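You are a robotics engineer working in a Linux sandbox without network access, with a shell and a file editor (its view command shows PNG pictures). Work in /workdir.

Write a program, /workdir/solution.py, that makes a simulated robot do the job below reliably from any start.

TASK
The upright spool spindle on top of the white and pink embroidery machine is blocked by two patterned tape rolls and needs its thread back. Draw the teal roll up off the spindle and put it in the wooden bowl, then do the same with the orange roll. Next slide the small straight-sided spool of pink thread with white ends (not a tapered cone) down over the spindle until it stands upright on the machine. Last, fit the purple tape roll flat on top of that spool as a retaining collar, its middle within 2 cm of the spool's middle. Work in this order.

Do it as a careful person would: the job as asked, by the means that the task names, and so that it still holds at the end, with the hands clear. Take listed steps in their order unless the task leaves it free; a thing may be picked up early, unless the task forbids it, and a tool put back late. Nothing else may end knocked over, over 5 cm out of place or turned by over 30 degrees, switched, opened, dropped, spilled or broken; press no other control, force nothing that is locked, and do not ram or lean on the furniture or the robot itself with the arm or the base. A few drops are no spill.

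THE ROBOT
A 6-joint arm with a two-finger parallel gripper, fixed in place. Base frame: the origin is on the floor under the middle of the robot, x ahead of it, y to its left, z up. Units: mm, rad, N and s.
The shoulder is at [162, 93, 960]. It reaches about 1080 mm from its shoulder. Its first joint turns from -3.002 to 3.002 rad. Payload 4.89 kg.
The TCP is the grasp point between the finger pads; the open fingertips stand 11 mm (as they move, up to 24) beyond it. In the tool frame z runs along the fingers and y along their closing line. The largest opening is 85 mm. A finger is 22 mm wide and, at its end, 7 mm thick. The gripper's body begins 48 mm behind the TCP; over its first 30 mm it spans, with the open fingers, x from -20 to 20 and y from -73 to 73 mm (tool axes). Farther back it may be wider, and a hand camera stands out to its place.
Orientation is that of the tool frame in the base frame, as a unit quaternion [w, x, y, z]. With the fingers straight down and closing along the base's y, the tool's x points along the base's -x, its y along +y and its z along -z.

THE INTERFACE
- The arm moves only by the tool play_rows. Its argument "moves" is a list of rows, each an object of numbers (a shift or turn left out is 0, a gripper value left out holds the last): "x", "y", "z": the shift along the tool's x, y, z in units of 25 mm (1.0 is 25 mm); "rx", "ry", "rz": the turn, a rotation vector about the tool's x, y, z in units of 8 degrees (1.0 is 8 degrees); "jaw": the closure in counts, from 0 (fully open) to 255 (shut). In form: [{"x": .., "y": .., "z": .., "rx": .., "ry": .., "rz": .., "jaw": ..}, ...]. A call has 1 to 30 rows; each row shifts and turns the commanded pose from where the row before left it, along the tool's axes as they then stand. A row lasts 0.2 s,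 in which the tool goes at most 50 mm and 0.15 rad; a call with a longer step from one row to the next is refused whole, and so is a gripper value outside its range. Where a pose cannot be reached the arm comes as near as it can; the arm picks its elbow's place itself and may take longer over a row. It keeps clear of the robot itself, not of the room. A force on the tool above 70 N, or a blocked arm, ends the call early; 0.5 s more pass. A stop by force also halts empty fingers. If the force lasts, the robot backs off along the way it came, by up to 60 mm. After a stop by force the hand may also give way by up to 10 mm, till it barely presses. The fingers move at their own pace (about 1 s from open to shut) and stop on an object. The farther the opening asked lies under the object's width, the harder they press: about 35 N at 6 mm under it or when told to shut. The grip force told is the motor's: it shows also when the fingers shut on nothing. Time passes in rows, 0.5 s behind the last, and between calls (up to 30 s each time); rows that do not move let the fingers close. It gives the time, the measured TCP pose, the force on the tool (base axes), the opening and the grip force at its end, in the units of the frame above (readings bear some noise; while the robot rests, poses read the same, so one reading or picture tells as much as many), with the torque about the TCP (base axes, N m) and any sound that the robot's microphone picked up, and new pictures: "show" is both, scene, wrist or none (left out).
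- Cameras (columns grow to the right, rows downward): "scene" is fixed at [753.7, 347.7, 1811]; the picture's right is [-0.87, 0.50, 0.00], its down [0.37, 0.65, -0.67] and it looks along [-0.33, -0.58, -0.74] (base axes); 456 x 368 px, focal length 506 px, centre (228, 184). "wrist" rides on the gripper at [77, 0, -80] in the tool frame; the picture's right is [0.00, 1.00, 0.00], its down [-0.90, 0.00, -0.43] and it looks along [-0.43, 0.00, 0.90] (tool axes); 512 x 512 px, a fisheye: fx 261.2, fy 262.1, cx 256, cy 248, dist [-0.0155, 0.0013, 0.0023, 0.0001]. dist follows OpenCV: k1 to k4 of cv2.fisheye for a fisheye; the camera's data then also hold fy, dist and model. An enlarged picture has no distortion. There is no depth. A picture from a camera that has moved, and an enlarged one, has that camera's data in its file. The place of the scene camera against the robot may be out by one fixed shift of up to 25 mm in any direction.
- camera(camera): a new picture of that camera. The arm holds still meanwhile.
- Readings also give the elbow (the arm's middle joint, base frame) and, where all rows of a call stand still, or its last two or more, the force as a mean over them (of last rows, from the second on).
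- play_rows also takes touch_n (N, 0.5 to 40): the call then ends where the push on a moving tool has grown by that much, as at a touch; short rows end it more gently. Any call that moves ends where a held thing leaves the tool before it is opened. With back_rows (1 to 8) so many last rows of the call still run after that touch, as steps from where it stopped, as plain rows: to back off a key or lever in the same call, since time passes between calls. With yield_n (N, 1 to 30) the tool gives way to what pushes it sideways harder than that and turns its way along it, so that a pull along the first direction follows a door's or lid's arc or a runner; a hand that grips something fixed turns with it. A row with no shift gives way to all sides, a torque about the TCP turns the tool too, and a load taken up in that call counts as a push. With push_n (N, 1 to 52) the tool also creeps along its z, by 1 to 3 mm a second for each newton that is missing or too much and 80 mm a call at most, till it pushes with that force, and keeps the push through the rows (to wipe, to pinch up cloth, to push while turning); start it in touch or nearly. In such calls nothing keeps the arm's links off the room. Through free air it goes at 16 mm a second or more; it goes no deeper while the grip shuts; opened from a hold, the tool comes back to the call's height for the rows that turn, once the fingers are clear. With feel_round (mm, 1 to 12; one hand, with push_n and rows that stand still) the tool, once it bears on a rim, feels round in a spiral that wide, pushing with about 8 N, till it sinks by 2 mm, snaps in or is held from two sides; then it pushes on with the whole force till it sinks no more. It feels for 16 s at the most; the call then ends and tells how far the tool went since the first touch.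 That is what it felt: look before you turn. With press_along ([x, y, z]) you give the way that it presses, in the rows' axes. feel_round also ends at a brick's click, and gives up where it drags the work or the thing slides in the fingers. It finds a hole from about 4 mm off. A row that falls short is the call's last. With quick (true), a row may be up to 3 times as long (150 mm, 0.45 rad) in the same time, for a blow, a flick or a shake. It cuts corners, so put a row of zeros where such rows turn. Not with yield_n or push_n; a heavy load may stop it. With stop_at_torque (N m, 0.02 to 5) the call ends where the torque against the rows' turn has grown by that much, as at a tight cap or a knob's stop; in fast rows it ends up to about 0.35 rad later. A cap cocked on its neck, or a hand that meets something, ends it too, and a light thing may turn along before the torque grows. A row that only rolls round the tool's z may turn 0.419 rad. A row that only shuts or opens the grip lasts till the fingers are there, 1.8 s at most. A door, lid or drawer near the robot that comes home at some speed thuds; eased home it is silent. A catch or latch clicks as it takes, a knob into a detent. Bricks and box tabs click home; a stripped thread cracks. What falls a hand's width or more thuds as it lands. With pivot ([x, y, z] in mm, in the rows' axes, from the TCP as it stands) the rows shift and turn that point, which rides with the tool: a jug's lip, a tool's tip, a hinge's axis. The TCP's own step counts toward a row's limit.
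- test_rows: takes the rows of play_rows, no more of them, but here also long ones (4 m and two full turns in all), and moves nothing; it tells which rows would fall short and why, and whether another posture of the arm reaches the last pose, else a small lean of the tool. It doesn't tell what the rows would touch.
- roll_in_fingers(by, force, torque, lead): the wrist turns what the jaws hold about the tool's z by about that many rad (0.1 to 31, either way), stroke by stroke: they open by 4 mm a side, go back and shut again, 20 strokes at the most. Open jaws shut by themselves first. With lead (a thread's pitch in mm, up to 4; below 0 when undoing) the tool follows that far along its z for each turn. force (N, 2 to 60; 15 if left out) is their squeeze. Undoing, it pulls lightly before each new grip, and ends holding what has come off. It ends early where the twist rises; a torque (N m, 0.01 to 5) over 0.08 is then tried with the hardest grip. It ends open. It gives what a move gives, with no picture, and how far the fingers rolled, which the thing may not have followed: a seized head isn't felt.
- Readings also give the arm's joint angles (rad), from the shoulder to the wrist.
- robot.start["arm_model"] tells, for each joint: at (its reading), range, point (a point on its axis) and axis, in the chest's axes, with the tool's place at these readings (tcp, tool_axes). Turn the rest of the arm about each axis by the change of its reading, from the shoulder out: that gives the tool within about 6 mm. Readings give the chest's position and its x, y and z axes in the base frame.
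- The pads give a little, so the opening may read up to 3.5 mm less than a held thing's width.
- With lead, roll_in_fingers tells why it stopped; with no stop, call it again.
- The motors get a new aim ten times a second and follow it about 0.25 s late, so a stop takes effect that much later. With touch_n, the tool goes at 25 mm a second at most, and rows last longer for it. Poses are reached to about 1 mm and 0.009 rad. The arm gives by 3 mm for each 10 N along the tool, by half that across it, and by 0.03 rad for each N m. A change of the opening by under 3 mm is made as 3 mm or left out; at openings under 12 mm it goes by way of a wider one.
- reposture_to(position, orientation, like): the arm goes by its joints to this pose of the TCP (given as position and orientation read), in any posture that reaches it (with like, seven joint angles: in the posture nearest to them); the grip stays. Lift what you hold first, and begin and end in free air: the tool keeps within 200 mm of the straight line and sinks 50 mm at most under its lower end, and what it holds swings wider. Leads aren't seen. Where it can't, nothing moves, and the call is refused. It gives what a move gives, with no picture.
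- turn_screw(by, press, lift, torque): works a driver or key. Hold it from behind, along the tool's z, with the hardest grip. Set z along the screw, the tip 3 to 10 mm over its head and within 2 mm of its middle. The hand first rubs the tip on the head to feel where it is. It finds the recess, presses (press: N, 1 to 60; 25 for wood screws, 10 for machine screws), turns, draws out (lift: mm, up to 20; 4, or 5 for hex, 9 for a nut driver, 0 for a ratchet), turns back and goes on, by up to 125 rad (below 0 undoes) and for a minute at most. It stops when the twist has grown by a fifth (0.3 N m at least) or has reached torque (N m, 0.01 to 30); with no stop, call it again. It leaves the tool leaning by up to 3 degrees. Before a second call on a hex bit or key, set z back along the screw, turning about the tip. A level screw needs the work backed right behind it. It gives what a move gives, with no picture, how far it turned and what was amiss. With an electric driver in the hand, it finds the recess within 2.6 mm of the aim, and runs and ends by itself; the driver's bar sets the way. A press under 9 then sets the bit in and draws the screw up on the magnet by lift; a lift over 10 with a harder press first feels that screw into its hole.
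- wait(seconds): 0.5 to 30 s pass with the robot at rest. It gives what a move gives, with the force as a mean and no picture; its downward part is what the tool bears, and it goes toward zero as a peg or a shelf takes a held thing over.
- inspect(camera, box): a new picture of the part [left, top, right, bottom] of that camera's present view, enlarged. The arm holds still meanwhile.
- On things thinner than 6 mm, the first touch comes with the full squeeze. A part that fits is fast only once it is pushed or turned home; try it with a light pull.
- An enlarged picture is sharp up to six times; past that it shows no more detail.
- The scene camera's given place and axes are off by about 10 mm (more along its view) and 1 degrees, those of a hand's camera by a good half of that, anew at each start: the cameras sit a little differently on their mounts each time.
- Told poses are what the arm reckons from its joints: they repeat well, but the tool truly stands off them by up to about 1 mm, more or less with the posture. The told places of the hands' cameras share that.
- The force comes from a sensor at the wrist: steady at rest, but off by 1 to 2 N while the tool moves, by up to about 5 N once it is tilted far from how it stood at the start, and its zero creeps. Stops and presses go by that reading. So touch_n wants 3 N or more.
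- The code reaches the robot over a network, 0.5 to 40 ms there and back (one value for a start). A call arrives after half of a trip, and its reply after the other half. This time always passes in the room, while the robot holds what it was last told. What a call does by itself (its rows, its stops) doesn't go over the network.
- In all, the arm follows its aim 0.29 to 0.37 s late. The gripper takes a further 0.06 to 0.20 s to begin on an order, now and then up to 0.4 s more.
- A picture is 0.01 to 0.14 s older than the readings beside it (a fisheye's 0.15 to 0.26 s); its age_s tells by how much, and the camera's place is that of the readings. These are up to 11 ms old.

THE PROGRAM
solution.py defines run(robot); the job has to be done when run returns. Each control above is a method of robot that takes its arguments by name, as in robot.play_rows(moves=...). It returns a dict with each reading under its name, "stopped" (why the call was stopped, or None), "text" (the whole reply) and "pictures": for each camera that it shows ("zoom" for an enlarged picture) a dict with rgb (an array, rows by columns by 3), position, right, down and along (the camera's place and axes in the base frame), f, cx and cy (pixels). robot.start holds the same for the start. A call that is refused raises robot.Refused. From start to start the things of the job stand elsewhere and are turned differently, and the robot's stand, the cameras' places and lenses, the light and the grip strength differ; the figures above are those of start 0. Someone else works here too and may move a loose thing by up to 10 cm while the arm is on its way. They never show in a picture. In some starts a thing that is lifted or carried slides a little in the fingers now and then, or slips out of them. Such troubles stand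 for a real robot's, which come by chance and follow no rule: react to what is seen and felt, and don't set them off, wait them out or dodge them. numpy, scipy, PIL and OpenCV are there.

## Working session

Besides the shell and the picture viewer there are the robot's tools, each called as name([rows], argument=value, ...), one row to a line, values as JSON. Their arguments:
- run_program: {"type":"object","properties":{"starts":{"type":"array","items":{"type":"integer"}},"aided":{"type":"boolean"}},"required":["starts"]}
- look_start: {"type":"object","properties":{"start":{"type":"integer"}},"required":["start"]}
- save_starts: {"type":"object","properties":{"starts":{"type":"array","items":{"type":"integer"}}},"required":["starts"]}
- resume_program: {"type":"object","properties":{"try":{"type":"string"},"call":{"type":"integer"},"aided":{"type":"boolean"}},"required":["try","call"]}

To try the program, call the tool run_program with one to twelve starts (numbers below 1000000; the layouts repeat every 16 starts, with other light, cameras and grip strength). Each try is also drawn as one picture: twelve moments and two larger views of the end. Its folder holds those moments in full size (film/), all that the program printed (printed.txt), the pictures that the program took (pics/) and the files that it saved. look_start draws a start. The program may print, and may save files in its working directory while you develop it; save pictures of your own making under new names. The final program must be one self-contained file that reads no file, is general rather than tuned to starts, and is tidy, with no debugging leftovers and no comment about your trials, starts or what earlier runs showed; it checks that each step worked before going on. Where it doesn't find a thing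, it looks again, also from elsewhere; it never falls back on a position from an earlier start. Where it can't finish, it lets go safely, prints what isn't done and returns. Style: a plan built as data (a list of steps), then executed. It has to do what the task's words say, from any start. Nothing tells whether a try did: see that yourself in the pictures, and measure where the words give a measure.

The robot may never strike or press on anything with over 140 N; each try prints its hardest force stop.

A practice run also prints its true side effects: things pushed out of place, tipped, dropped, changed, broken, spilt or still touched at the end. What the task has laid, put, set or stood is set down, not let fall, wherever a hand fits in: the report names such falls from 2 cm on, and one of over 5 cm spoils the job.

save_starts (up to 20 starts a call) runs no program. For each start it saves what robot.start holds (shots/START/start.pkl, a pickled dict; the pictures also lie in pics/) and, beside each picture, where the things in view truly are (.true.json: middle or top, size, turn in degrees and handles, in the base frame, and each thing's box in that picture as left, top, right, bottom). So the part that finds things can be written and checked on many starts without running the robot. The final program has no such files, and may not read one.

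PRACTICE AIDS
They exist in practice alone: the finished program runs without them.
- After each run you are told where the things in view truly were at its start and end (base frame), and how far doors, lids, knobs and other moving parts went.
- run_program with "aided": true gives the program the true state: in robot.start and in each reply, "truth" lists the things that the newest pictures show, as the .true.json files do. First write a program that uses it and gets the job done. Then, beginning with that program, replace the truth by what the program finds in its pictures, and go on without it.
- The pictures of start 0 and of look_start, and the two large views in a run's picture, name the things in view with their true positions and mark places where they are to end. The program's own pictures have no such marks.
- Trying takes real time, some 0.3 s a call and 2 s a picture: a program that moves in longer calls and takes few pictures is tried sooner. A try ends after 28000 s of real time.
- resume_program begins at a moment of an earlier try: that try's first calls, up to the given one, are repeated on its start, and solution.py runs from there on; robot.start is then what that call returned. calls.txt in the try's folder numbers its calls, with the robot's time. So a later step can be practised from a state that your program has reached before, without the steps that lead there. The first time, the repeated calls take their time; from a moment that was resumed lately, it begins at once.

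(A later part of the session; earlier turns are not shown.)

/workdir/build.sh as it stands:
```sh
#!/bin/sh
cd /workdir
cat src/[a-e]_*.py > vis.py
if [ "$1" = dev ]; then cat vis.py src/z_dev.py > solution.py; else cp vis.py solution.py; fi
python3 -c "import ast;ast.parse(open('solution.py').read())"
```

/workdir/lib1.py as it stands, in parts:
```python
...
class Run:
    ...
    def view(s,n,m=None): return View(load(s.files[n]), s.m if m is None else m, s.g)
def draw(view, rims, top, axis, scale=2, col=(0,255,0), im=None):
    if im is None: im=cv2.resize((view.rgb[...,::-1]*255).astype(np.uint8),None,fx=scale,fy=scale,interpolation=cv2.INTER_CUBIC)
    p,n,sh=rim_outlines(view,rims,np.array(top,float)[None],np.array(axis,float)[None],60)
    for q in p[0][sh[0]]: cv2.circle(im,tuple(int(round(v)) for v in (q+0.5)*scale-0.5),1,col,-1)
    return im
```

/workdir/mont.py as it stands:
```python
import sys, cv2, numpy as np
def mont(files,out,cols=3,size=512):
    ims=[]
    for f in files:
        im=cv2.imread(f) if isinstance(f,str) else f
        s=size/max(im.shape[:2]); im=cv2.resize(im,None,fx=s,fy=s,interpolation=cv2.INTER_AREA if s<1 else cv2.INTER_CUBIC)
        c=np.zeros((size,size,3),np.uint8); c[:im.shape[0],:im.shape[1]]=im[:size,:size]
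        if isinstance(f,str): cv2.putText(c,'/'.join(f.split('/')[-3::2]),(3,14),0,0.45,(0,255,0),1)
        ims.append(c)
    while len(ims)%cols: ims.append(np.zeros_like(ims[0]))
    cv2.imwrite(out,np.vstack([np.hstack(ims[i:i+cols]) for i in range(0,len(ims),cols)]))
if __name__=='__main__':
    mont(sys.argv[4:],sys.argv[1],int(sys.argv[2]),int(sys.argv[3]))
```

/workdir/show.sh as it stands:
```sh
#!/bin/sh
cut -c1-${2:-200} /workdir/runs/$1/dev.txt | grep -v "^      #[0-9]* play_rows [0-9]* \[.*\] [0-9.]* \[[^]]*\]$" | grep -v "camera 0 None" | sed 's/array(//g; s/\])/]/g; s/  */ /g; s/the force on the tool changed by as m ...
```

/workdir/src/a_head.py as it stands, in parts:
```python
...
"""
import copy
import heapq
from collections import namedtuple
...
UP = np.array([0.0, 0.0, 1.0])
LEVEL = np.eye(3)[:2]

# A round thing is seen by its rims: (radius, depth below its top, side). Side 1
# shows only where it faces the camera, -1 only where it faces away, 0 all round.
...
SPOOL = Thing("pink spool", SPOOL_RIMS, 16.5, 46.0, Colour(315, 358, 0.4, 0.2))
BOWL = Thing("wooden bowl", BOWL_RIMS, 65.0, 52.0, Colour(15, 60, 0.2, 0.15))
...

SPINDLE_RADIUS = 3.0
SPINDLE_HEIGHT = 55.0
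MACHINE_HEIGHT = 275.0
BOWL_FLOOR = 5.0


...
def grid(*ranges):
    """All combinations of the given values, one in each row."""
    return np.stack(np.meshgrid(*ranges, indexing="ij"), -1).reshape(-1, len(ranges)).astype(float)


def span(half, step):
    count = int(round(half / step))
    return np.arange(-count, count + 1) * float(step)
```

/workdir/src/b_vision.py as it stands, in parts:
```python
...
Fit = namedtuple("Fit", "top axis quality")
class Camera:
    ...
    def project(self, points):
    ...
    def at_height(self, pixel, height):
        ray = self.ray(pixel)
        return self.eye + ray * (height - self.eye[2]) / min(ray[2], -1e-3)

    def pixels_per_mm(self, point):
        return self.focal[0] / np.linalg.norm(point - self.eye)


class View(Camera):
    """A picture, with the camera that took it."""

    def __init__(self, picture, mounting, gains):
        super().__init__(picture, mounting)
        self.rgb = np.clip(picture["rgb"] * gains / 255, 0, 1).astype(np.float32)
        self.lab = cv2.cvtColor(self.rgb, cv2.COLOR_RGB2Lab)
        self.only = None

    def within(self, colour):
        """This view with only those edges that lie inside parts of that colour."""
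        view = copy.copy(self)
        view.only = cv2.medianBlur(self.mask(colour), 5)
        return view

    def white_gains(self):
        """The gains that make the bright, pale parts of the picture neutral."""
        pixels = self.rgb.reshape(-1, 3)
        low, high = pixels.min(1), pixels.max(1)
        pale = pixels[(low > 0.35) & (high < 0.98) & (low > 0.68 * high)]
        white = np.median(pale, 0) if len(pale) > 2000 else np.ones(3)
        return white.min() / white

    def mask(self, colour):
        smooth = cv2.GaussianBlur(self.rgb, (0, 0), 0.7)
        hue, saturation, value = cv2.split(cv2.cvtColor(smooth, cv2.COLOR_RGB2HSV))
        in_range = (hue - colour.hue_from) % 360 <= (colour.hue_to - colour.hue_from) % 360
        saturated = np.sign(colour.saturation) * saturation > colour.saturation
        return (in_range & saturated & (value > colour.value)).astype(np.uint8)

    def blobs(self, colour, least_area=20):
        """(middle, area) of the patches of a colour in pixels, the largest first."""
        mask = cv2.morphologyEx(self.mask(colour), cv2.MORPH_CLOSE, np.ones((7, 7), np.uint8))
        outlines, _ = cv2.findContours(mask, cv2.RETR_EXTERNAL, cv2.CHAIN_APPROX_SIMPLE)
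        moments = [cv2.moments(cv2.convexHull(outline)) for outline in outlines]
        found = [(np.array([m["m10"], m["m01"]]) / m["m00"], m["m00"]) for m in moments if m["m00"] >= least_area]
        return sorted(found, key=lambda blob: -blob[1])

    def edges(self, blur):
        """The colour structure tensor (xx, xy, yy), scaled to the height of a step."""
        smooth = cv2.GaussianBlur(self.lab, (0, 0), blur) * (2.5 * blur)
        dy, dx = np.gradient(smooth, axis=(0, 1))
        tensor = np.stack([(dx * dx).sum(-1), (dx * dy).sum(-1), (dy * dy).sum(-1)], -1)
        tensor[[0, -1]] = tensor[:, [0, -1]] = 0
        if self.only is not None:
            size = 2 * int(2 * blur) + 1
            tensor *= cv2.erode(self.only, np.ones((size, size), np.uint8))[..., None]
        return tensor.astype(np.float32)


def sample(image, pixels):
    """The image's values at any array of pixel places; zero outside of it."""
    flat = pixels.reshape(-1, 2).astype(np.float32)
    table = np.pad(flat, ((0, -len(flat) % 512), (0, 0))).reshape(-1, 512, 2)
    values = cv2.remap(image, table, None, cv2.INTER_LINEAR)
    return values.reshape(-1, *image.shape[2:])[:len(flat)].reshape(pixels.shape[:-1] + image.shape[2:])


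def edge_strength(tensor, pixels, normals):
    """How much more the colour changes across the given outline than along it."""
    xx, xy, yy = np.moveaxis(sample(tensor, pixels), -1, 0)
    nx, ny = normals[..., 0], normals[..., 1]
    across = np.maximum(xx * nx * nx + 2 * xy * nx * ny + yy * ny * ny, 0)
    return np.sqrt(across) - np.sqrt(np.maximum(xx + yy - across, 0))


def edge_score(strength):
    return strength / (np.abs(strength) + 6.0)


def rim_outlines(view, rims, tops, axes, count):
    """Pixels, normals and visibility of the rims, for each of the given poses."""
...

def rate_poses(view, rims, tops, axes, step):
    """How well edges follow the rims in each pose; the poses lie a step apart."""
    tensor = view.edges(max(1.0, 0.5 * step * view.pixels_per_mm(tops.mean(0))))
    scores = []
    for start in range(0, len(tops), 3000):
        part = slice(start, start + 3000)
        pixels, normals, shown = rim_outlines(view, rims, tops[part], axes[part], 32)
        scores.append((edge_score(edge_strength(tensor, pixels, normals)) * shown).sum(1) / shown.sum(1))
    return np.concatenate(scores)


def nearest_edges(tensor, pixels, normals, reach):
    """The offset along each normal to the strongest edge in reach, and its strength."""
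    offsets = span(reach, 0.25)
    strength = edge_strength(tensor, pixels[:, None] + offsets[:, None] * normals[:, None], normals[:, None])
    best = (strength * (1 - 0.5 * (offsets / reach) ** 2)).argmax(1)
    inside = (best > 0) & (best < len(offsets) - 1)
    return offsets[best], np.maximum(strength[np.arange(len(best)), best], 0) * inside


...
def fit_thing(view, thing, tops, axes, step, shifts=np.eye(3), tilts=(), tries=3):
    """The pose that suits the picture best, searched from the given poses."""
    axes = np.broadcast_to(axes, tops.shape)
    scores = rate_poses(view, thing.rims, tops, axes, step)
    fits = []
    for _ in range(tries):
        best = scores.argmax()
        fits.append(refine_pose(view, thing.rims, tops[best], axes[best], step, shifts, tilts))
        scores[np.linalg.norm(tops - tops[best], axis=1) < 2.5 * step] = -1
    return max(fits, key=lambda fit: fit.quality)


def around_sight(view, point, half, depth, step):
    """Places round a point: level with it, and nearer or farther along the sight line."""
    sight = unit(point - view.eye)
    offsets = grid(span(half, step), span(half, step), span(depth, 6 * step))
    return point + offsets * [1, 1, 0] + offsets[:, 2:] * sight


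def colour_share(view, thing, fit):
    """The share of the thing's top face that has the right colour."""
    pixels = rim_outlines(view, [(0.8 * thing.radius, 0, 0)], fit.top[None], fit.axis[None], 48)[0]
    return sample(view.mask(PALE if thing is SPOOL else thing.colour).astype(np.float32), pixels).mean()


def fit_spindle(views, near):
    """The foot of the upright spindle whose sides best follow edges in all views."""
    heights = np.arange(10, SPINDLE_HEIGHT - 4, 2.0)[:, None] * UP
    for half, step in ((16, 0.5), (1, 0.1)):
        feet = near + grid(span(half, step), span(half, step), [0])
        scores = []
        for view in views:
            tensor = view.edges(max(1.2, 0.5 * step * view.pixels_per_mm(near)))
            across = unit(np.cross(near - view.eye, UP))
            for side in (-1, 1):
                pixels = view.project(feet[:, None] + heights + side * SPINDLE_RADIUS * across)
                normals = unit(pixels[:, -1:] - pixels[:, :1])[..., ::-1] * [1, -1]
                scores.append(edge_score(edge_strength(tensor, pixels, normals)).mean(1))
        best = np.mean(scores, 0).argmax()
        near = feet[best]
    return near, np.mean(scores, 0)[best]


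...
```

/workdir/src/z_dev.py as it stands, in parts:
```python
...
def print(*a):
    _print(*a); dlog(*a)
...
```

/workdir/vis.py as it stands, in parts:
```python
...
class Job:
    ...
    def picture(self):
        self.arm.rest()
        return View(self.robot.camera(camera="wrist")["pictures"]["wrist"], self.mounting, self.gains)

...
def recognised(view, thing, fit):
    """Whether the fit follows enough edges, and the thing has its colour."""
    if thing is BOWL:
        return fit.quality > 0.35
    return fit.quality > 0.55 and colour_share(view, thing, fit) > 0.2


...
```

```bash
cd /workdir && echo ==3; ./show.sh 007_start3 | sed -n '/^slide the pink/,/^fit the purple/p'; echo ==4; ./show.sh 007_start4 | sed -n '/^slide the pink/,/^fit the purple/p' | head -32; echo ==8; ./show.sh 007_start8; echo ==15;  ./show.sh 007_start15 | sed -n '/^find the things/,$p' | head -40
```

```text
==3
slide the pink spool onto the spindle
 cheapest ([ 386.4, -191.9, 911.1], [0., 0., 0.], [103.1, 37.6, 9.8])
 examine (#145, wooden bowl, [ 545.4, -199.4, 931.9], None)
 examine (#147, pink spool, [ 386.4, -191.9, 927.1], ([ 386.3, -191.4, 926. ], 0.2, 0.94))
 cheapest ([ 386.3, -191.4, 910. ], [0., 0., 0.], [102.3, 37.9, 8.6])
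 examine (#152, pink spool, [ 386.3, -191.4, 926. ], ([ 386.8, -191.5, 925.5], 0.4, 0.84))
 truth (spool, [387.0, -191.0, 977.0], 1)
 look_at_held (#156, ([ -0.7, 0.7, -15.6], 179.8, 0.88), [ 386.6, -190.5, 976.8])
 truth (spool, [629.0, 92.0, 1251.0], 0)
 look_at_held (#160, ([ -0.4, 0.4, -15.4], 179.8, 0.8), [ 628.8, 91.9, 1250. ])
 truth (spool, [630.0, 93.0, 1240.0], 1)
 look_at_held (#167, ([ -0.6, 0.4, -15.5], 179.8, 0.78), [ 629.8, 93.4, 1239. ])
 truth (spool, [630.0, 92.0, 1240.0], 0)
 look_at_held (#174, ([ -0.7, 0.6, -15.5], 179.8, 0.77), [ 629.5, 92.1, 1238.9])
 #175 play_rows 22 [628.7, 92.8, 1185.0] 31.3 [0.3, -0.4, 0.7] stopped in row 22: TOUCH
 truth (spool, [630.0, 92.0, 1178.0], 0)
 cannot see how the pink spool sits in the fingers
 #178 play_rows 5 [691.7, 92.6, 1240.7] 0.0 [-0.4, 0.0, -0.2] stopped in row 4: the held thing left the tool; the commanded pose is now the measured one
 the pink spool slipped out of the fingers
 truth (spool, [630.0, 91.0, 1178.0], 0)
 examine (#185, pink spool, [ 623. , 83. , 1200.5], ([ 631.7, 94.3, 1199.5], 0.3, 0.7))
 cheapest ([ 631.7, 94.3, 1183.6], [0., 0., 0.], [ 7.2, 18.4, 282.2])
 examine (#188, pink spool, [ 631.7, 94.3, 1199.5], ([ 629.4, 91.8, 1201.3], 0.2, 0.78))
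 cheapest ([ 629.4, 91.8, 1185.3], [0., 0., 0.], [ 9. , 19.5, 284. ])
 examine (#196, pink spool, [ 629.4, 91.8, 1201.3], ([ 630.9, 91.8, 1199.9], 0.3, 0.73))
 truth (spool, [629.0, 92.0, 1252.0], 0)
 look_at_held (#200, ([ 0.7, 0.4, -15.7], 179.5, 0.73), [ 628.9, 92.6, 1251.9])
 truth (spool, [630.0, 92.0, 1252.0], 1)
 look_at_held (#203, ([ 0.3, 0.5, -15.7], 179.6, 0.8), [ 629.6, 92.5, 1251.6])
 truth (spool, [630.0, 93.0, 1239.0], 0)
 look_at_held (#210, ([ 0.1, 1. , -15.5], 179.6, 0.76), [ 629.5, 92.9, 1239. ])
 #211 play_rows 22 [629.7, 92.6, 1184.9] 30.4 [-0.1, -0.4, 0.7] stopped in row 22: TOUCH
 truth (spool, [630.0, 93.0, 1178.0], 0)
 look_at_held (#213, ([ 0.2, 0.8, -15.5], 179.6, 0.71), [ 629.4, 93.2, 1177.4])
 examine (#218, pink spool, [ 629.4, 92.6, 1200.9], ([ 628.9, 93.3, 1201.2], 0.2, 0.76))
 pink spool: 0.9 off the spindles axis, 0.3 high, tilted by 0.2
fit the purple roll on top of the spool
==4
slide the pink spool onto the spindle
 cheapest ([ 507.8, -121.7, 909. ], [0., 0., 0.], [37. , 59.4, 8.1])
 examine (#142, pink spool, [ 507.8, -121.7, 924.9], ([ 508.4, -121.5, 925.4], 0.1, 0.95))
 cheapest ([ 508.4, -121.5, 909.4], [0., 0., 0.], [36.9, 59.6, 8.6])
 truth (spool, [590.0, -156.0, 903.0], 0)
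 examine (#146, pink spool, [ 508.4, -121.5, 925.4], None)
 the pink spool was not between the fingers
 cheapest ([ 508.4, -121.5, 909.4], [0., 0., 0.], [36.9, 59.6, 8.6])
 examine (#153, pink spool, [ 508.4, -121.5, 925.4], None)
 the pink spool is not where it was
 examine (#158, pink spool, [ 702.4, -371. , 1200.2], None)
 examine (#160, pink spool, [ 591.3, -155.7, 922.9], ([ 588.7, -156.6, 927.5], 0.5, 1.0))
 cheapest ([ 588.7, -156.6, 911.5], [40., 0., 0.], [76.8, 11.9, 10.6])
 examine (#165, purple roll, [ 487.1, -303.9, 894.3], None)
 examine (#167, pink spool, [ 588.7, -156.6, 927.5], ([ 589.1, -156.8, 925.3], 0.1, 0.98))
 cheapest ([ 589.1, -156.8, 909.3], [50., 0., 0.], [81.5, 14.3, 8.4])
 cheapest ([ 589.1, -156.8, 909.3], [50., 0., 0.], [81.5, 14.3, 8.4])
 examine (#172, pink spool, [ 589.1, -156.8, 925.3], ([ 589.1, -156.6, 925.4], 0.1, 1.0))
 cheapest ([ 589.1, -156.6, 909.4], [50., 0., 0.], [81.2, 14.1, 8.6])
 examine (#175, pink spool, [ 589.1, -156.6, 925.4], ([ 589.5, -156.5, 925.1], 0.3, 0.93))
 truth (spool, [590.0, -156.0, 978.0], 0)
 look_at_held (#179, ([ -1. , -0.1, -15.7], 179.7, 0.9), [ 588.9, -156.2, 976.6])
 truth (spool, [730.0, 91.0, 1251.0], 0)
 look_at_held (#183, ([ -1.5, -0.6, -15.4], 179.6, 0.84), [ 729.8, 90.1, 1249.8])
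 truth (spool, [730.0, 92.0, 1239.0], 1)
 look_at_held (#190, ([ -1.1, -0.7, -15.5], 179.5, 0.86), [ 729.7, 91.3, 1238.3])
 #191 play_rows 22 [728.7, 92.0, 1184.5] 32.9 [-0.2, 0.1, -0.4] stopped in row 22: TOUCH
 truth (spool, [730.0, 93.0, 1178.0], 1)
 look_at_held (#193, ([ -1.2, -0.8, -15.6], 179.5, 0.8), [ 729.8, 91.3, 1177.1])
 truth (spool, [730.0, 93.0, 1178.0], 0)
 examine (#198, pink spool, [ 729.4, 91.1, 1200.4], ([ 729.5, 91.5, 1200.7], 0.1, 0.81))
 pink spool: 0.4 off the spindles axis, 0.3 high, tilted by 0.1
==8
find the machine
 truth ( tape, [730.0, -10.0, 1177.0], 0) ( bowl, [790.0, -407.0, 906.0], 0) ( tape, [730.0, -10.0, 1162.0], 0) (spool, [482.0, -240.0, 903.0], 0) ( tape, [534.0, -348.0, 887.0], 0)
 examine (#6, teal roll, [1040.3, 36.8, 987. ], ([ 826. , 4.1, 1102.9], 6.8, 0.62))
calibrate the hands camera
 lost sight of the teal roll
 lost sight of the teal roll
 lost sight of the teal roll
NOT DONE: calibrate the hands camera; find the things on the bench; put the teal roll in the bowl; put the orange roll in the bowl; measure the bare spindle; slide the pink spool onto the spindle; fi
==15
find the things on the bench
 examine (#54, "yarn winders disc", [ 529.1, -493.4, 934.9], ([ 530. , -497.9, 936.2], 0.0, 0.75))
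 examine (#56, wooden bowl, [ 899.7, -298.9, 931.2], ([ 901.8, -299.9, 931.2], 0.0, 0.55))
 examine (#58, pink spool, [ 459. , -139.8, 924.4], ([ 461. , -144.6, 926.2], 0.8, 1.0))
 examine (#60, purple roll, [ 501.7, -367.8, 893.8], ([ 492.6, -374.2, 895.1], 0.6, 0.99))
put the teal roll in the bowl
 cheapest ([ 679.7, 41.1, 1193.3], [0., 0., 0.], [ 21.4, 28.8, 296.4])
 examine (#64, teal roll, [ 679.7, 41.1, 1184.2], ([ 679.4, 41. , 1184.8], 0.4, 0.99))
 cheapest ([ 679.4, 41. , 1193.9], [0., 0., 0.], [ 22. , 28.6, 297. ])
 examine (#68, teal roll, [ 679.4, 41. , 1184.8], ([ 679.5, 40.9, 1183.4], 0.5, 0.94))
 truth ( tape, [679.0, 41.0, 1253.0], 0)
 look_at_held (#72, ([-0.3, 0.4, 9.1], 179.9, 0.98), [ 679.1, 41.9, 1252.3])
 cheapest ([ 902.2, -292.4, 917.4], [90., 28., -0.], [18.3, 4.2, 16.9])
 truth ( tape, [902.0, -265.0, 969.0], 28)
 look_at_held (#77, ([-1.2, 0.5, 8.8], 179.8, 0.99), [ 901.3, -263.7, 968.2])
 examine (#81, wooden bowl, [ 901.8, -299.9, 931.2], None)
 the wooden bowl is not where it was
 truth ( tape, [552.0, -237.0, 1199.0], 0)
 examine (#86, wooden bowl, [ 903.7, -298.9, 931.2], ([ 903. , -298.6, 931.2], 0.0, 0.38))
 cheapest ([ 903.5, -292. , 917.5], [90., 28., -0.], [18.3, 4.4, 17. ])
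 truth ( tape, [903.0, -264.0, 970.0], 28)
 look_at_held (#89, ([-1.5, 0.5, 8.6], 179.8, 1.0), [ 902.1, -263.1, 969.3])
 examine (#93, pink spool, [ 638.2, -100.4, 946.2], None)
 examine (#95, wooden bowl, [ 903. , -298.6, 931.2], None)
 the wooden bowl is not where it was
 truth ( tape, [550.0, -239.0, 1197.0], 1)
 examine (#100, wooden bowl, [ 899.7, -298.9, 931.2], None)
 truth ( tape, [663.0, -229.0, 1179.0], 10)
 truth ( tape, [453.0, -189.0, 1138.0], 10)
 truth ( tape, [549.0, -257.0, 1119.0], 10)
 examine (#111, wooden bowl, [ 895.7, -298.9, 931.2], ([ 902.5, -297.9, 931.2], 0.0, 0.49))
 cheapest ([ 903. , -291.6, 917.5], [90., 28., -0.], [18.7, 4.4, 17. ])
 truth ( tape, [903.0, -265.0, 970.0], 28)
 look_at_held (#114, ([-1.6, 0.2, 9.1], 179.8, 0.99), [ 903. , -264.2, 969.2])
 examine (#118, wooden bowl, [ 902.5, -297.9, 931.2], None)
 the wooden bowl is not where it was
 truth ( tape, [549.0, -239.0, 1197.0], 1)
 examine (#123, wooden bowl, [ 899.7, -298.9, 931.2], ([ 902. , -299.2, 931.2], 0.0, 0.35))
 cheapest ([ 902.2, -292.9, 918. ], [90., 28., -0.], [17.9, 4.9, 17.5])
 truth ( tape, [902.0, -264.0, 969.0], 28)
```

```bash
cd /workdir && cat > t.py <<'EOF'
from lib1 import *
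from mont import mont
fs=[]
r=Run('007_start15'); fs+=[r.files[n]+'.png' for n in (56,79,81,100)]
v=r.view(81).within(BOWL.colour); fs.append((v.rgb[...,::-1]*255*(0.3+0.7*v.only[...,None])).astype(np.uint8)); print(r.g)
r=Run('007_start3'); fs+=[r.files[n]+'.png' for n in (174,177)]
r=Run('007_start8'); fs+=[r.files[n]+'.png' for n in (4,6)]
mont(fs,'m.png',3,500)
EOF
python3 t.py
```

```text
[0.85 0.89 0.97]
```

View /workdir/m.png

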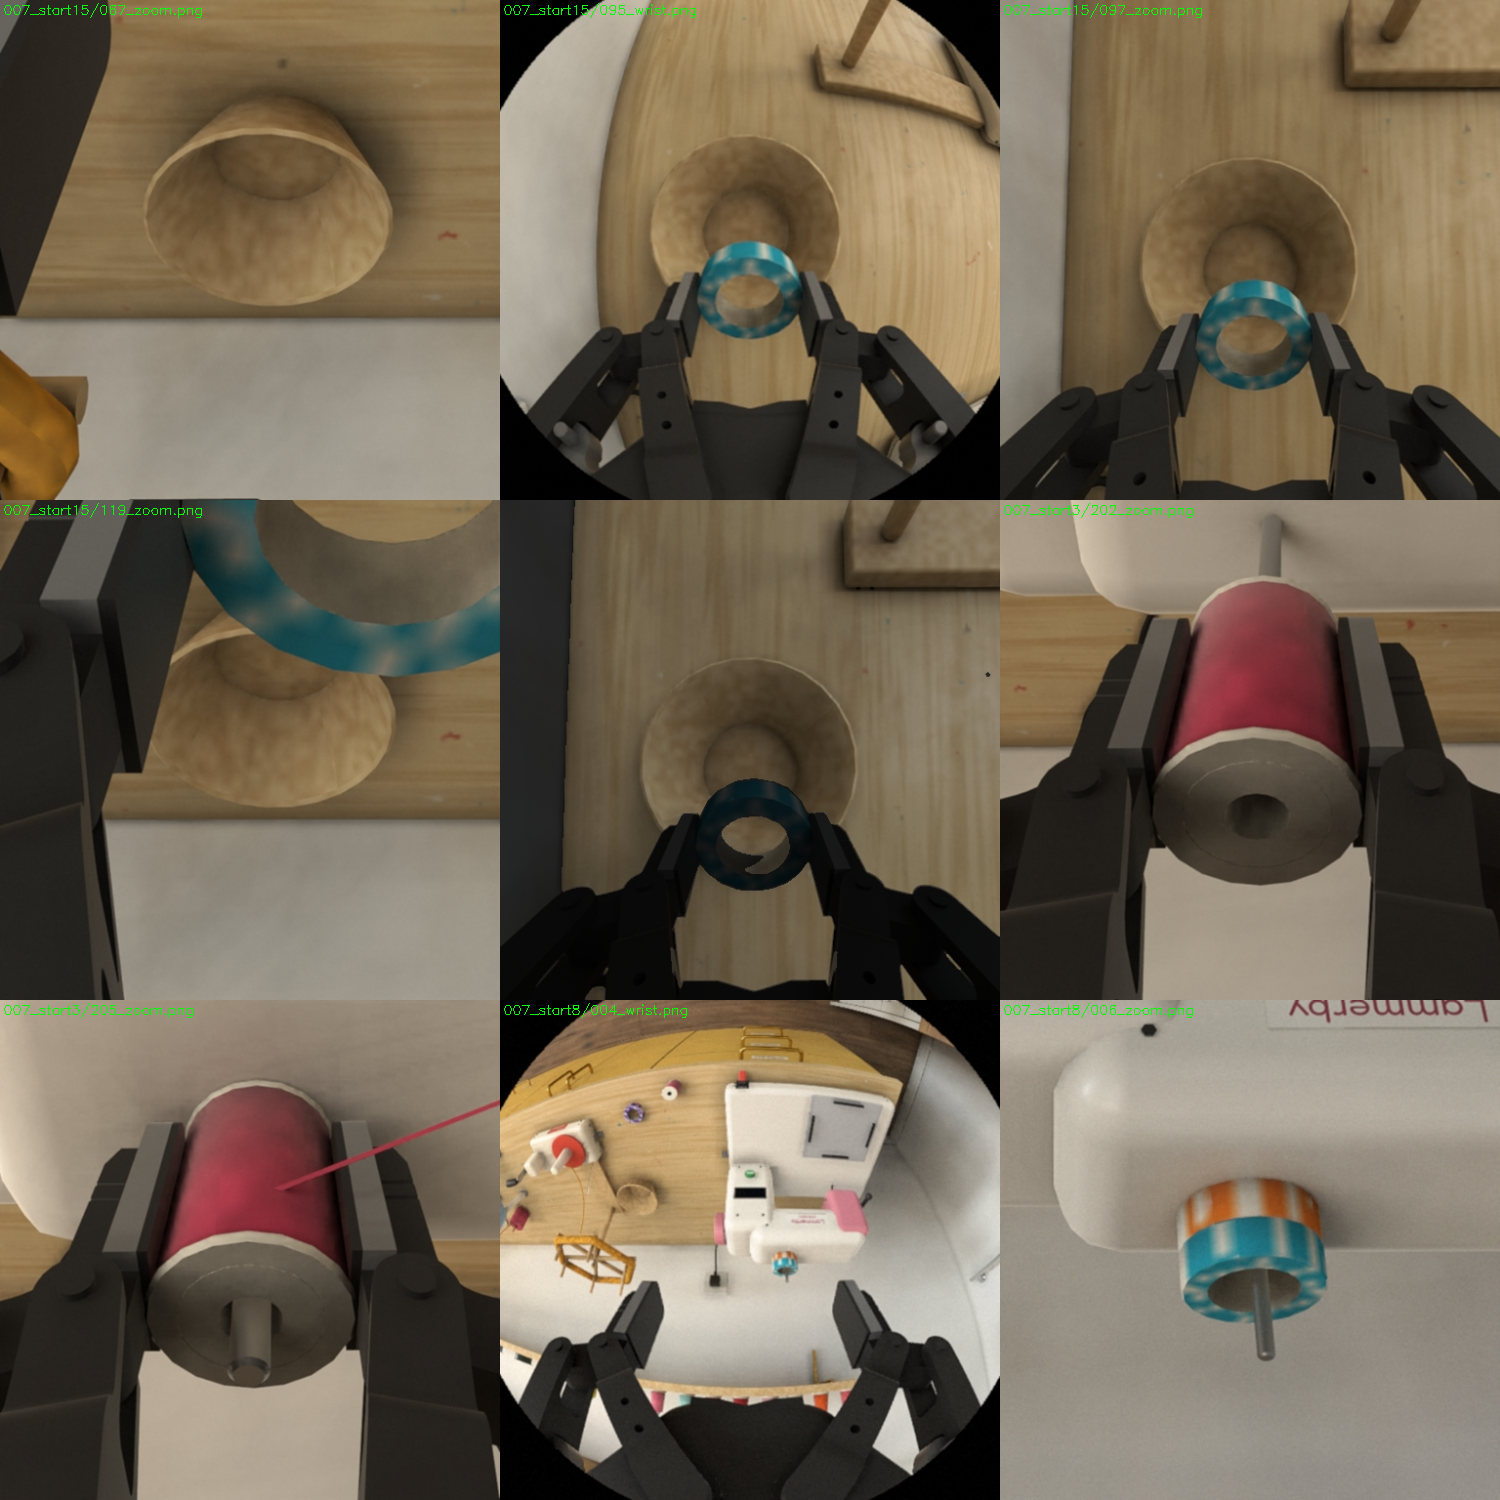

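```bash
cd /workdir && grep -n "#17[4-7] " runs/007_start3/dev.txt | cut -c1-160; cat > t.py <<'EOF'
from lib1 import *
from mont import mont
r=Run('007_start3'); v=r.view(177); ims=[]
for top in ([629.5,92.6,1200.9],):
    top=np.array(top)
    f=fit_thing(v,SPOOL,around_sight(v,top,3,3,1),UP,1.5,tilts=LEVEL[1]); print(f)
    ims.append(draw(v,SPOOL.rims,f.top,f.axis))
    p,n,sh=[a[0] for a in rim_outlines(v,SPOOL.rims,f.top[None],f.axis[None],96)]
    o,s=nearest_edges(v.edges(1.2),p,n,5.0)
    for k in range(5):
        m=sh[k*96:(k+1)*96]; print(k,m.sum(),((np.abs(o)<=2)&(s>3))[k*96:(k+1)*96][m].mean().round(2), np.median(s[k*96:(k+1)*96][m]).round(1))
mont(ims,'m.png',1,900)
EOF
python3 t.py
```

```text
147:      #175 play_rows 22 [628.7, 92.8, 1185.0] 31.3 [0.3, -0.4, 0.7] stopped in row 22: the force on the tool changed by as much as was asked; the commanded 
Fit(top=array([ 629.41,   92.47, 1200.43]), axis=array([0., 0., 1.]), quality=np.float64(0.6884057971014492))
0 96 0.31 2.0
1 54 0.96 30.6
2 42 0.95 30.7
3 42 1.0 20.1
4 42 0.62 13.7
```

View /workdir/m.png

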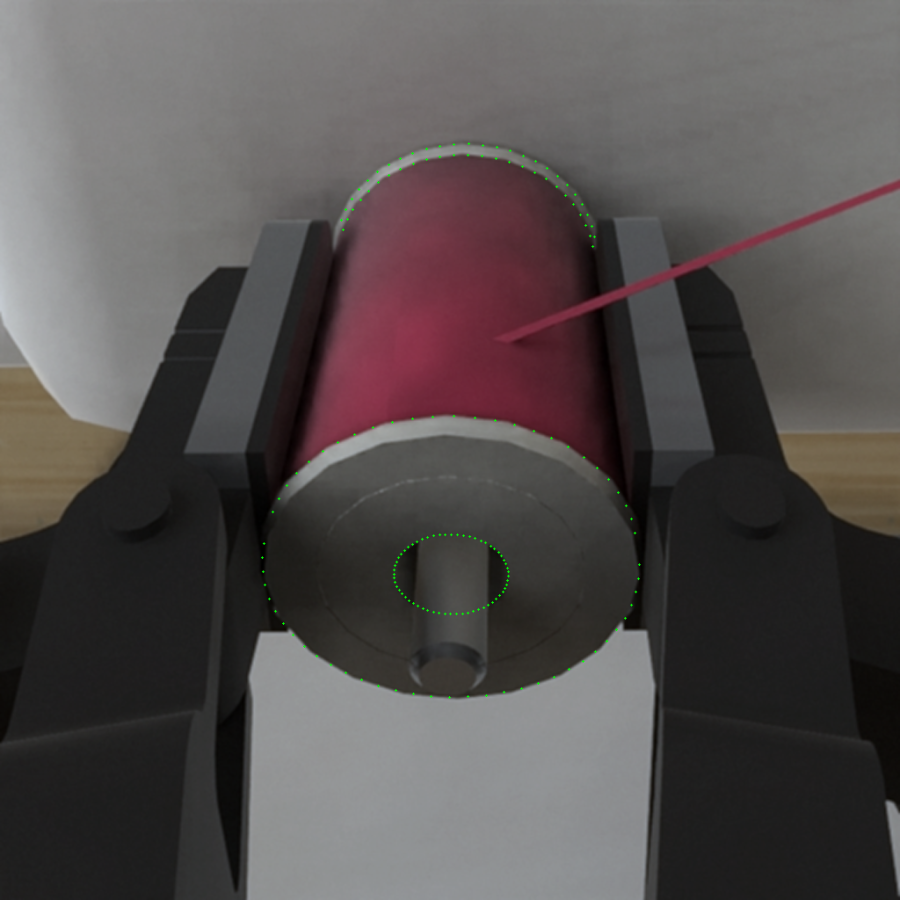

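```bash
cd /workdir && cp -r src src_v1 && python3 - <<'EOF'
def sub(f,a,b,n=1):
    s=open(f).read(); assert a in s,(f,a); open(f,'w').write(s.replace(a,b) if n==0 else s.replace(a,b,n))
h='src/a_head.py'
s=open(h).read()
i=s.index('# A round thing is seen'); j=s.index('SPINDLE_RADIUS')
s=s[:i]+'''# Hue (degrees), saturation and value, each from and to.
Colour = namedtuple("Colour", "hue saturation value")
PINK = Colour((315, 358), (0.4, 1), (0.2, 1))
WHITE = Colour((0, 360), (0, 0.18), (0.55, 1))
PALE = Colour((0, 360), (0, 0.25), (0.2, 1))
WOOD = Colour((15, 60), (0.2, 0.75), (0.15, 1))

# A round thing is seen by circles: (radius, depth below its top, side). Side 1
# shows only where it faces the camera, -1 only where it faces away, 0 all round.
# Its rims are circles along edges, its patches circles with a colour.
Thing = namedtuple("Thing", "name radius height cues rims patches")


def tape_roll(name, colour):
    rims = [(15.8, 0, 0), (24.4, 0, -1), (24.7, 14.6, 1)]
    return Thing(name, 25.0, 15.0, [colour], rims, [((20.0, 0, 0), colour), ((24.6, 7.5, 1), colour)])


TEAL = tape_roll("teal roll", Colour((160, 205), (0.35, 1), (0.15, 1)))
ORANGE = tape_roll("orange roll", Colour((8, 30), (0.7, 1), (0.25, 1)))
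PURPLE = tape_roll("purple roll", Colour((235, 305), (0.25, 1), (0.12, 1)))
SPOOL = Thing("pink spool", 16.5, 46.0, [PINK, WHITE],
              [(4.9, 0, 0), (16.1, 0, -1), (16.1, 1.9, 1), (15.7, 44.1, 1), (16.1, 46, 1)],
              [((10.5, 0, 0), PALE), ((15.7, 10, 1), PINK), ((15.7, 24, 1), PINK)])
BOWL = Thing("wooden bowl", 65.0, 52.0, [], [], [])
RED = Colour((345, 18), (0.5, 1), (0.3, 1))
WINDER = Thing("yarn winder's disc", 55.0, 57.0, [RED], [(55.0, 0, 0)], [((44.0, 0, 0), RED)])

'''+s[j:]
s=s.replace("BOWL_FLOOR = 5.0","BOWL_FLOOR = 5.0\nBOWL_RIM = 62.7").replace("import copy\n","")
open(h,'w').write(s)

v='src/b_vision.py'
s=open(v).read()
i=s.index('class View(Camera)'); j=s.index('    def blobs(')
s=s[:i]+'''class View(Camera):
    """A picture with evened-out colours and exposure, and the camera that took it."""

    def __init__(self, picture, mounting, gains):
        super().__init__(picture, mounting)
        balanced = picture["rgb"] * gains
        self.rgb = np.clip(0.9 * balanced / (np.percentile(balanced.max(2), 97) + 1), 0, 1).astype(np.float32)
        self.lab = cv2.cvtColor(self.rgb, cv2.COLOR_RGB2Lab)
        self.hsv = cv2.cvtColor(cv2.GaussianBlur(self.rgb, (0, 0), 0.7), cv2.COLOR_RGB2HSV)

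    def white_gains(self):
        """The gains that make the bright, pale parts of the picture neutral."""
        pixels = self.rgb.reshape(-1, 3)
        low, high = pixels.min(1), pixels.max(1)
        pale = pixels[(low > 0.45) & (high < 0.98) & (low > 0.68 * high)]
        white = np.median(pale, 0) if len(pale) > 2000 else np.ones(3)
        return white.mean() / white

    def mask(self, colour):
        hue, saturation, value = cv2.split(self.hsv)
        first, last = colour.hue
        inside = (hue - first) % 360 <= (last - first if last > first else last - first + 360)
        for values, (low, high) in ((saturation, colour.saturation), (value, colour.value)):
            inside &= (low <= values) & (values <= high)
        return inside.astype(np.uint8)

'''+s[j:]
i=s.index('        if self.only is not None'); j=s.index('        return tensor.astype')
s=s[:i]+s[j:]
i=s.index('def rate_poses('); j=s.index('def nearest_edges(')
s=s[:i]+'''def colour_shares(view, patches, tops, axes):
    """For each patch and pose, the share of the patch that shows its colour."""
    shares = []
    for circle, colour in patches:
        pixels, _, shown = rim_outlines(view, [circle], tops, axes, 16)
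        shares.append((sample(view.mask(colour).astype(np.float32), pixels) * shown).sum(1) / (shown.sum(1) + 0.1))
    return np.array(shares)


def rate_poses(view, thing, tops, axes, step):
    """How well edges and colours suit the thing in each pose; the poses lie a step apart."""
    tensor = view.edges(max(1.0, 0.5 * step * view.pixels_per_mm(tops.mean(0))))
    scores = 0.6 * np.minimum(colour_shares(view, thing.patches, tops, axes), 0.7).mean(0)
    promising = np.argsort(-scores, kind="stable")[:max(6000, (scores > 0.6 * scores.max()).sum())]
    for part in np.array_split(promising, len(promising) // 3000 + 1):
        pixels, normals, shown = rim_outlines(view, thing.rims, tops[part], axes[part], 32)
        scores[part] += (edge_score(edge_strength(tensor, pixels, normals)) * shown).sum(1) / shown.sum(1)
    return scores


'''+s[j:]
s=s.replace("rate_poses(view, thing.rims, tops, axes, step)\n    fits","rate_poses(view, thing, tops, axes, step)\n    fits")
i=s.index('def colour_share('); j=s.index('def fit_spindle(')
s=s[:i]+'''def recognised(view, thing, fit, least_quality=0.55):
    """Whether the fit follows enough edges, and its top has the thing's colour."""
    return fit.quality > least_quality and colour_shares(view, thing.patches, fit.top[None], fit.axis[None])[0] > 0.2


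def fit_bowl(view, middle, half):
    """The bowl whose rim, a thin bright ring on wood, lies within half (x, y) of the middle."""
    margin = int(BOWL_RIM) + 8
    xs, ys = (span(int(extent) + margin, 1) for extent in half)
    plan = (middle + grid(xs, ys, [0])).reshape(len(xs), len(ys), 3)
    pixels = view.project(plan)
    smooth = cv2.GaussianBlur(view.rgb[..., 1], (0, 0), max(0.4, 0.5 * view.pixels_per_mm(middle)))
    brightness = np.log(sample(smooth, pixels) + 0.02)
    wood = cv2.erode(sample(cv2.medianBlur(view.mask(WOOD), 3), pixels), np.ones((7, 7), np.uint8))

    def along(image, radius, angle):
        shift = np.array([[1, 0, margin + radius * np.sin(angle)], [0, 1, margin + radius * np.cos(angle)]])
        size = (len(ys) - 2 * margin, len(xs) - 2 * margin)
        return cv2.warpAffine(image, shift, size, flags=cv2.INTER_LINEAR | cv2.WARP_INVERSE_MAP)

    votes = []
    for angle in np.linspace(0, 2 * np.pi, 72, endpoint=False):
        inner, rim, outer = (along(brightness, BOWL_RIM + offset, angle) for offset in (-3.2, 0, 3.2))
        ridge = np.clip((rim - inner) / 0.06, -1, 1) + np.clip((rim - outer) / 0.06, -1, 1)
        votes.append(ridge / 2 * along(wood, BOWL_RIM, angle))
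    scores = cv2.GaussianBlur(np.mean(votes, 0), (0, 0), 0.7)
    row, column = np.unravel_index(scores.argmax(), scores.shape)
    return Fit(plan[row + margin, column + margin], UP, scores.max())


'''+s[j:]
open(v,'w').write(s)
EOF
./build.sh dev; cat > t.py <<'EOF'
from lib1 import *
import time
truth={'006_start1':(726,-325,730,-8),'007_start0':(619,-410,630,-8),'007_start2':(511,-157,630,42),'007_start3':(755,-317,630,92),'007_start4':(648,-92,730,92),'007_start15':(905,-302,680,42)}
for d,(bx,by,fx,fy) in truth.items():
    r=Run(d); out=[]
    log=open(r.d+'/dev.txt').read()
    zs=[int(n) for n in re.findall(r"examine \('#(\d+)', 'wooden bowl'",log)]
    for n in r.files:
        if n<36 or n>260: continue
        fish=r.files[n].endswith('wrist')
        if not fish and n not in zs: continue
        v=r.view(n); t=time.time()
        f=fit_bowl(v,np.array([fx+35,fy-320,931.7]),(295,200)) if fish else fit_bowl(v,np.append(v.at_height([256,256],931.7)[:2],931.7),(40,40))
        e=np.hypot(f.top[0]-bx,f.top[1]-by)
        out.append('%s%d:%.2f/%s'%('F' if fish else 'z',n,f.quality,'%.0f'%e if e<15 else 'X'))
    print(d,' '.join(out))
EOF
python3 t.py
```

```text
006_start1 F38:0.54/3 z42:0.61/1 F49:0.54/2 F52:0.42/2 F55:0.53/2 F58:0.62/1 F61:0.47/1 F65:0.52/3 F85:0.42/1 z87:0.43/1 F119:0.45/0 z121:0.41/1 F144:0.16/4 z146:0.16/3 F212:0.22/3 z214:0.11/X F219:0.19/X z221:0.00/X F238:0.17/7 z240:0.00/X F254:0.16/6 z256:0.00/X
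007_start0 F44:0.37/5 z48:0.46/5 F69:0.23/3 z77:0.23/3 F108:0.29/2 z116:0.30/2 F139:0.15/X F174:0.27/7 z176:0.01/X F181:0.26/8
007_start2 F41:0.57/4 z45:0.66/2 F67:0.33/3 z71:0.40/2 F102:0.41/2 z108:0.43/2 F132:0.22/4 F169:0.24/4
007_start3 F43:0.30/6 z47:0.39/4 F73:0.25/3 z81:0.11/X F112:0.19/5 z120:0.22/2 F143:0.15/X z145:0.03/X F183:0.27/4 F223:0.14/X z225:0.09/X
007_start4 F46:0.49/4 z50:0.54/3 F78:0.33/4 z84:0.36/3 F110:0.39/3 z116:0.38/3 F140:0.36/4 F151:0.33/4 F156:0.44/4 F163:0.20/4 F170:0.15/5 F203:0.16/X
007_start15 F52:0.44/5 z56:0.61/4 F79:0.28/1 z81:0.32/1 F84:0.17/8 z86:0.32/5 F91:0.27/2 z95:0.31/2 F98:0.17/10 z100:0.30/5 F103:0.19/4 F106:0.21/8 F109:0.35/6 z111:0.09/X F116:0.27/1 z118:0.29/1 F121:0.18/9 z123:0.33/5 F128:0.28/1 z130:0.28/2 F133:0.17/8 z135:0.31/4 F138:0.23/4 F141:0.20/9 F144:0.36/5 z146:0.08/X F151:0.29/1 z153:0.31/2 F156:0.17/8 z158:0.31/5 F161:0.19/4 z163:0.11/X F166:0.21/9 F169:0.35/6 z171:0.09/X F176:0.30/1 z180:0.31/2 F183:0.17/8 z185:0.33/4 F188:0.22/4 F191:0.19/9 F194:0.36/6 z196:0.08/X F201:0.27/2 z207:0.26/2 F211:0.17/9 z213:0.30/5 F216:0.22/4 F219:0.20/9 F222:0.36/5 z224:0.08/X F229:0.27/2 z233:0.30/2 F236:0.17/9 z238:0.30/5 F241:0.19/4 z243:0.11/X F246:0.21/9 F249:0.34/5 z251:0.08/X F256:0.28/1 z258:0.28/3
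```

```bash
cd /workdir && cat > t.py <<'EOF'
from lib1 import *
from mont import mont
ims=[]
for d,n,c in (('006_start1',87,(726,-324)),('007_start0',48,(619,-410)),('007_start0',77,(619,-410)),('007_start0',116,(619,-410)),('007_start3',47,(755,-317)),('007_start3',73,(755,-317)),('007_start3',120,(755,-317)),('007_start15',81,(905,-302)),('007_start4',84,(648,-92))):
    r=Run(d); v=r.view(n)
    g=span(80,0.32); P=(np.array([*c,931.7])+grid(g,g,[0])).reshape(len(g),len(g),3)
    im=(sample(v.rgb,v.project(P))[...,::-1]*255).astype(np.uint8).copy(); w=sample(v.mask(WOOD),v.project(P))
    im[w==0]=im[w==0]//2+np.array([80,0,0],np.uint8)
    for a in np.linspace(0,6.28,24): cv2.circle(im,(int(250+62.7/0.32*np.cos(a)),int(250+62.7/0.32*np.sin(a))),1,(0,255,0),-1)
    ims.append(im)
mont(ims,'m.png',3,500)
EOF
python3 t.py
```

```text
(no output)
```

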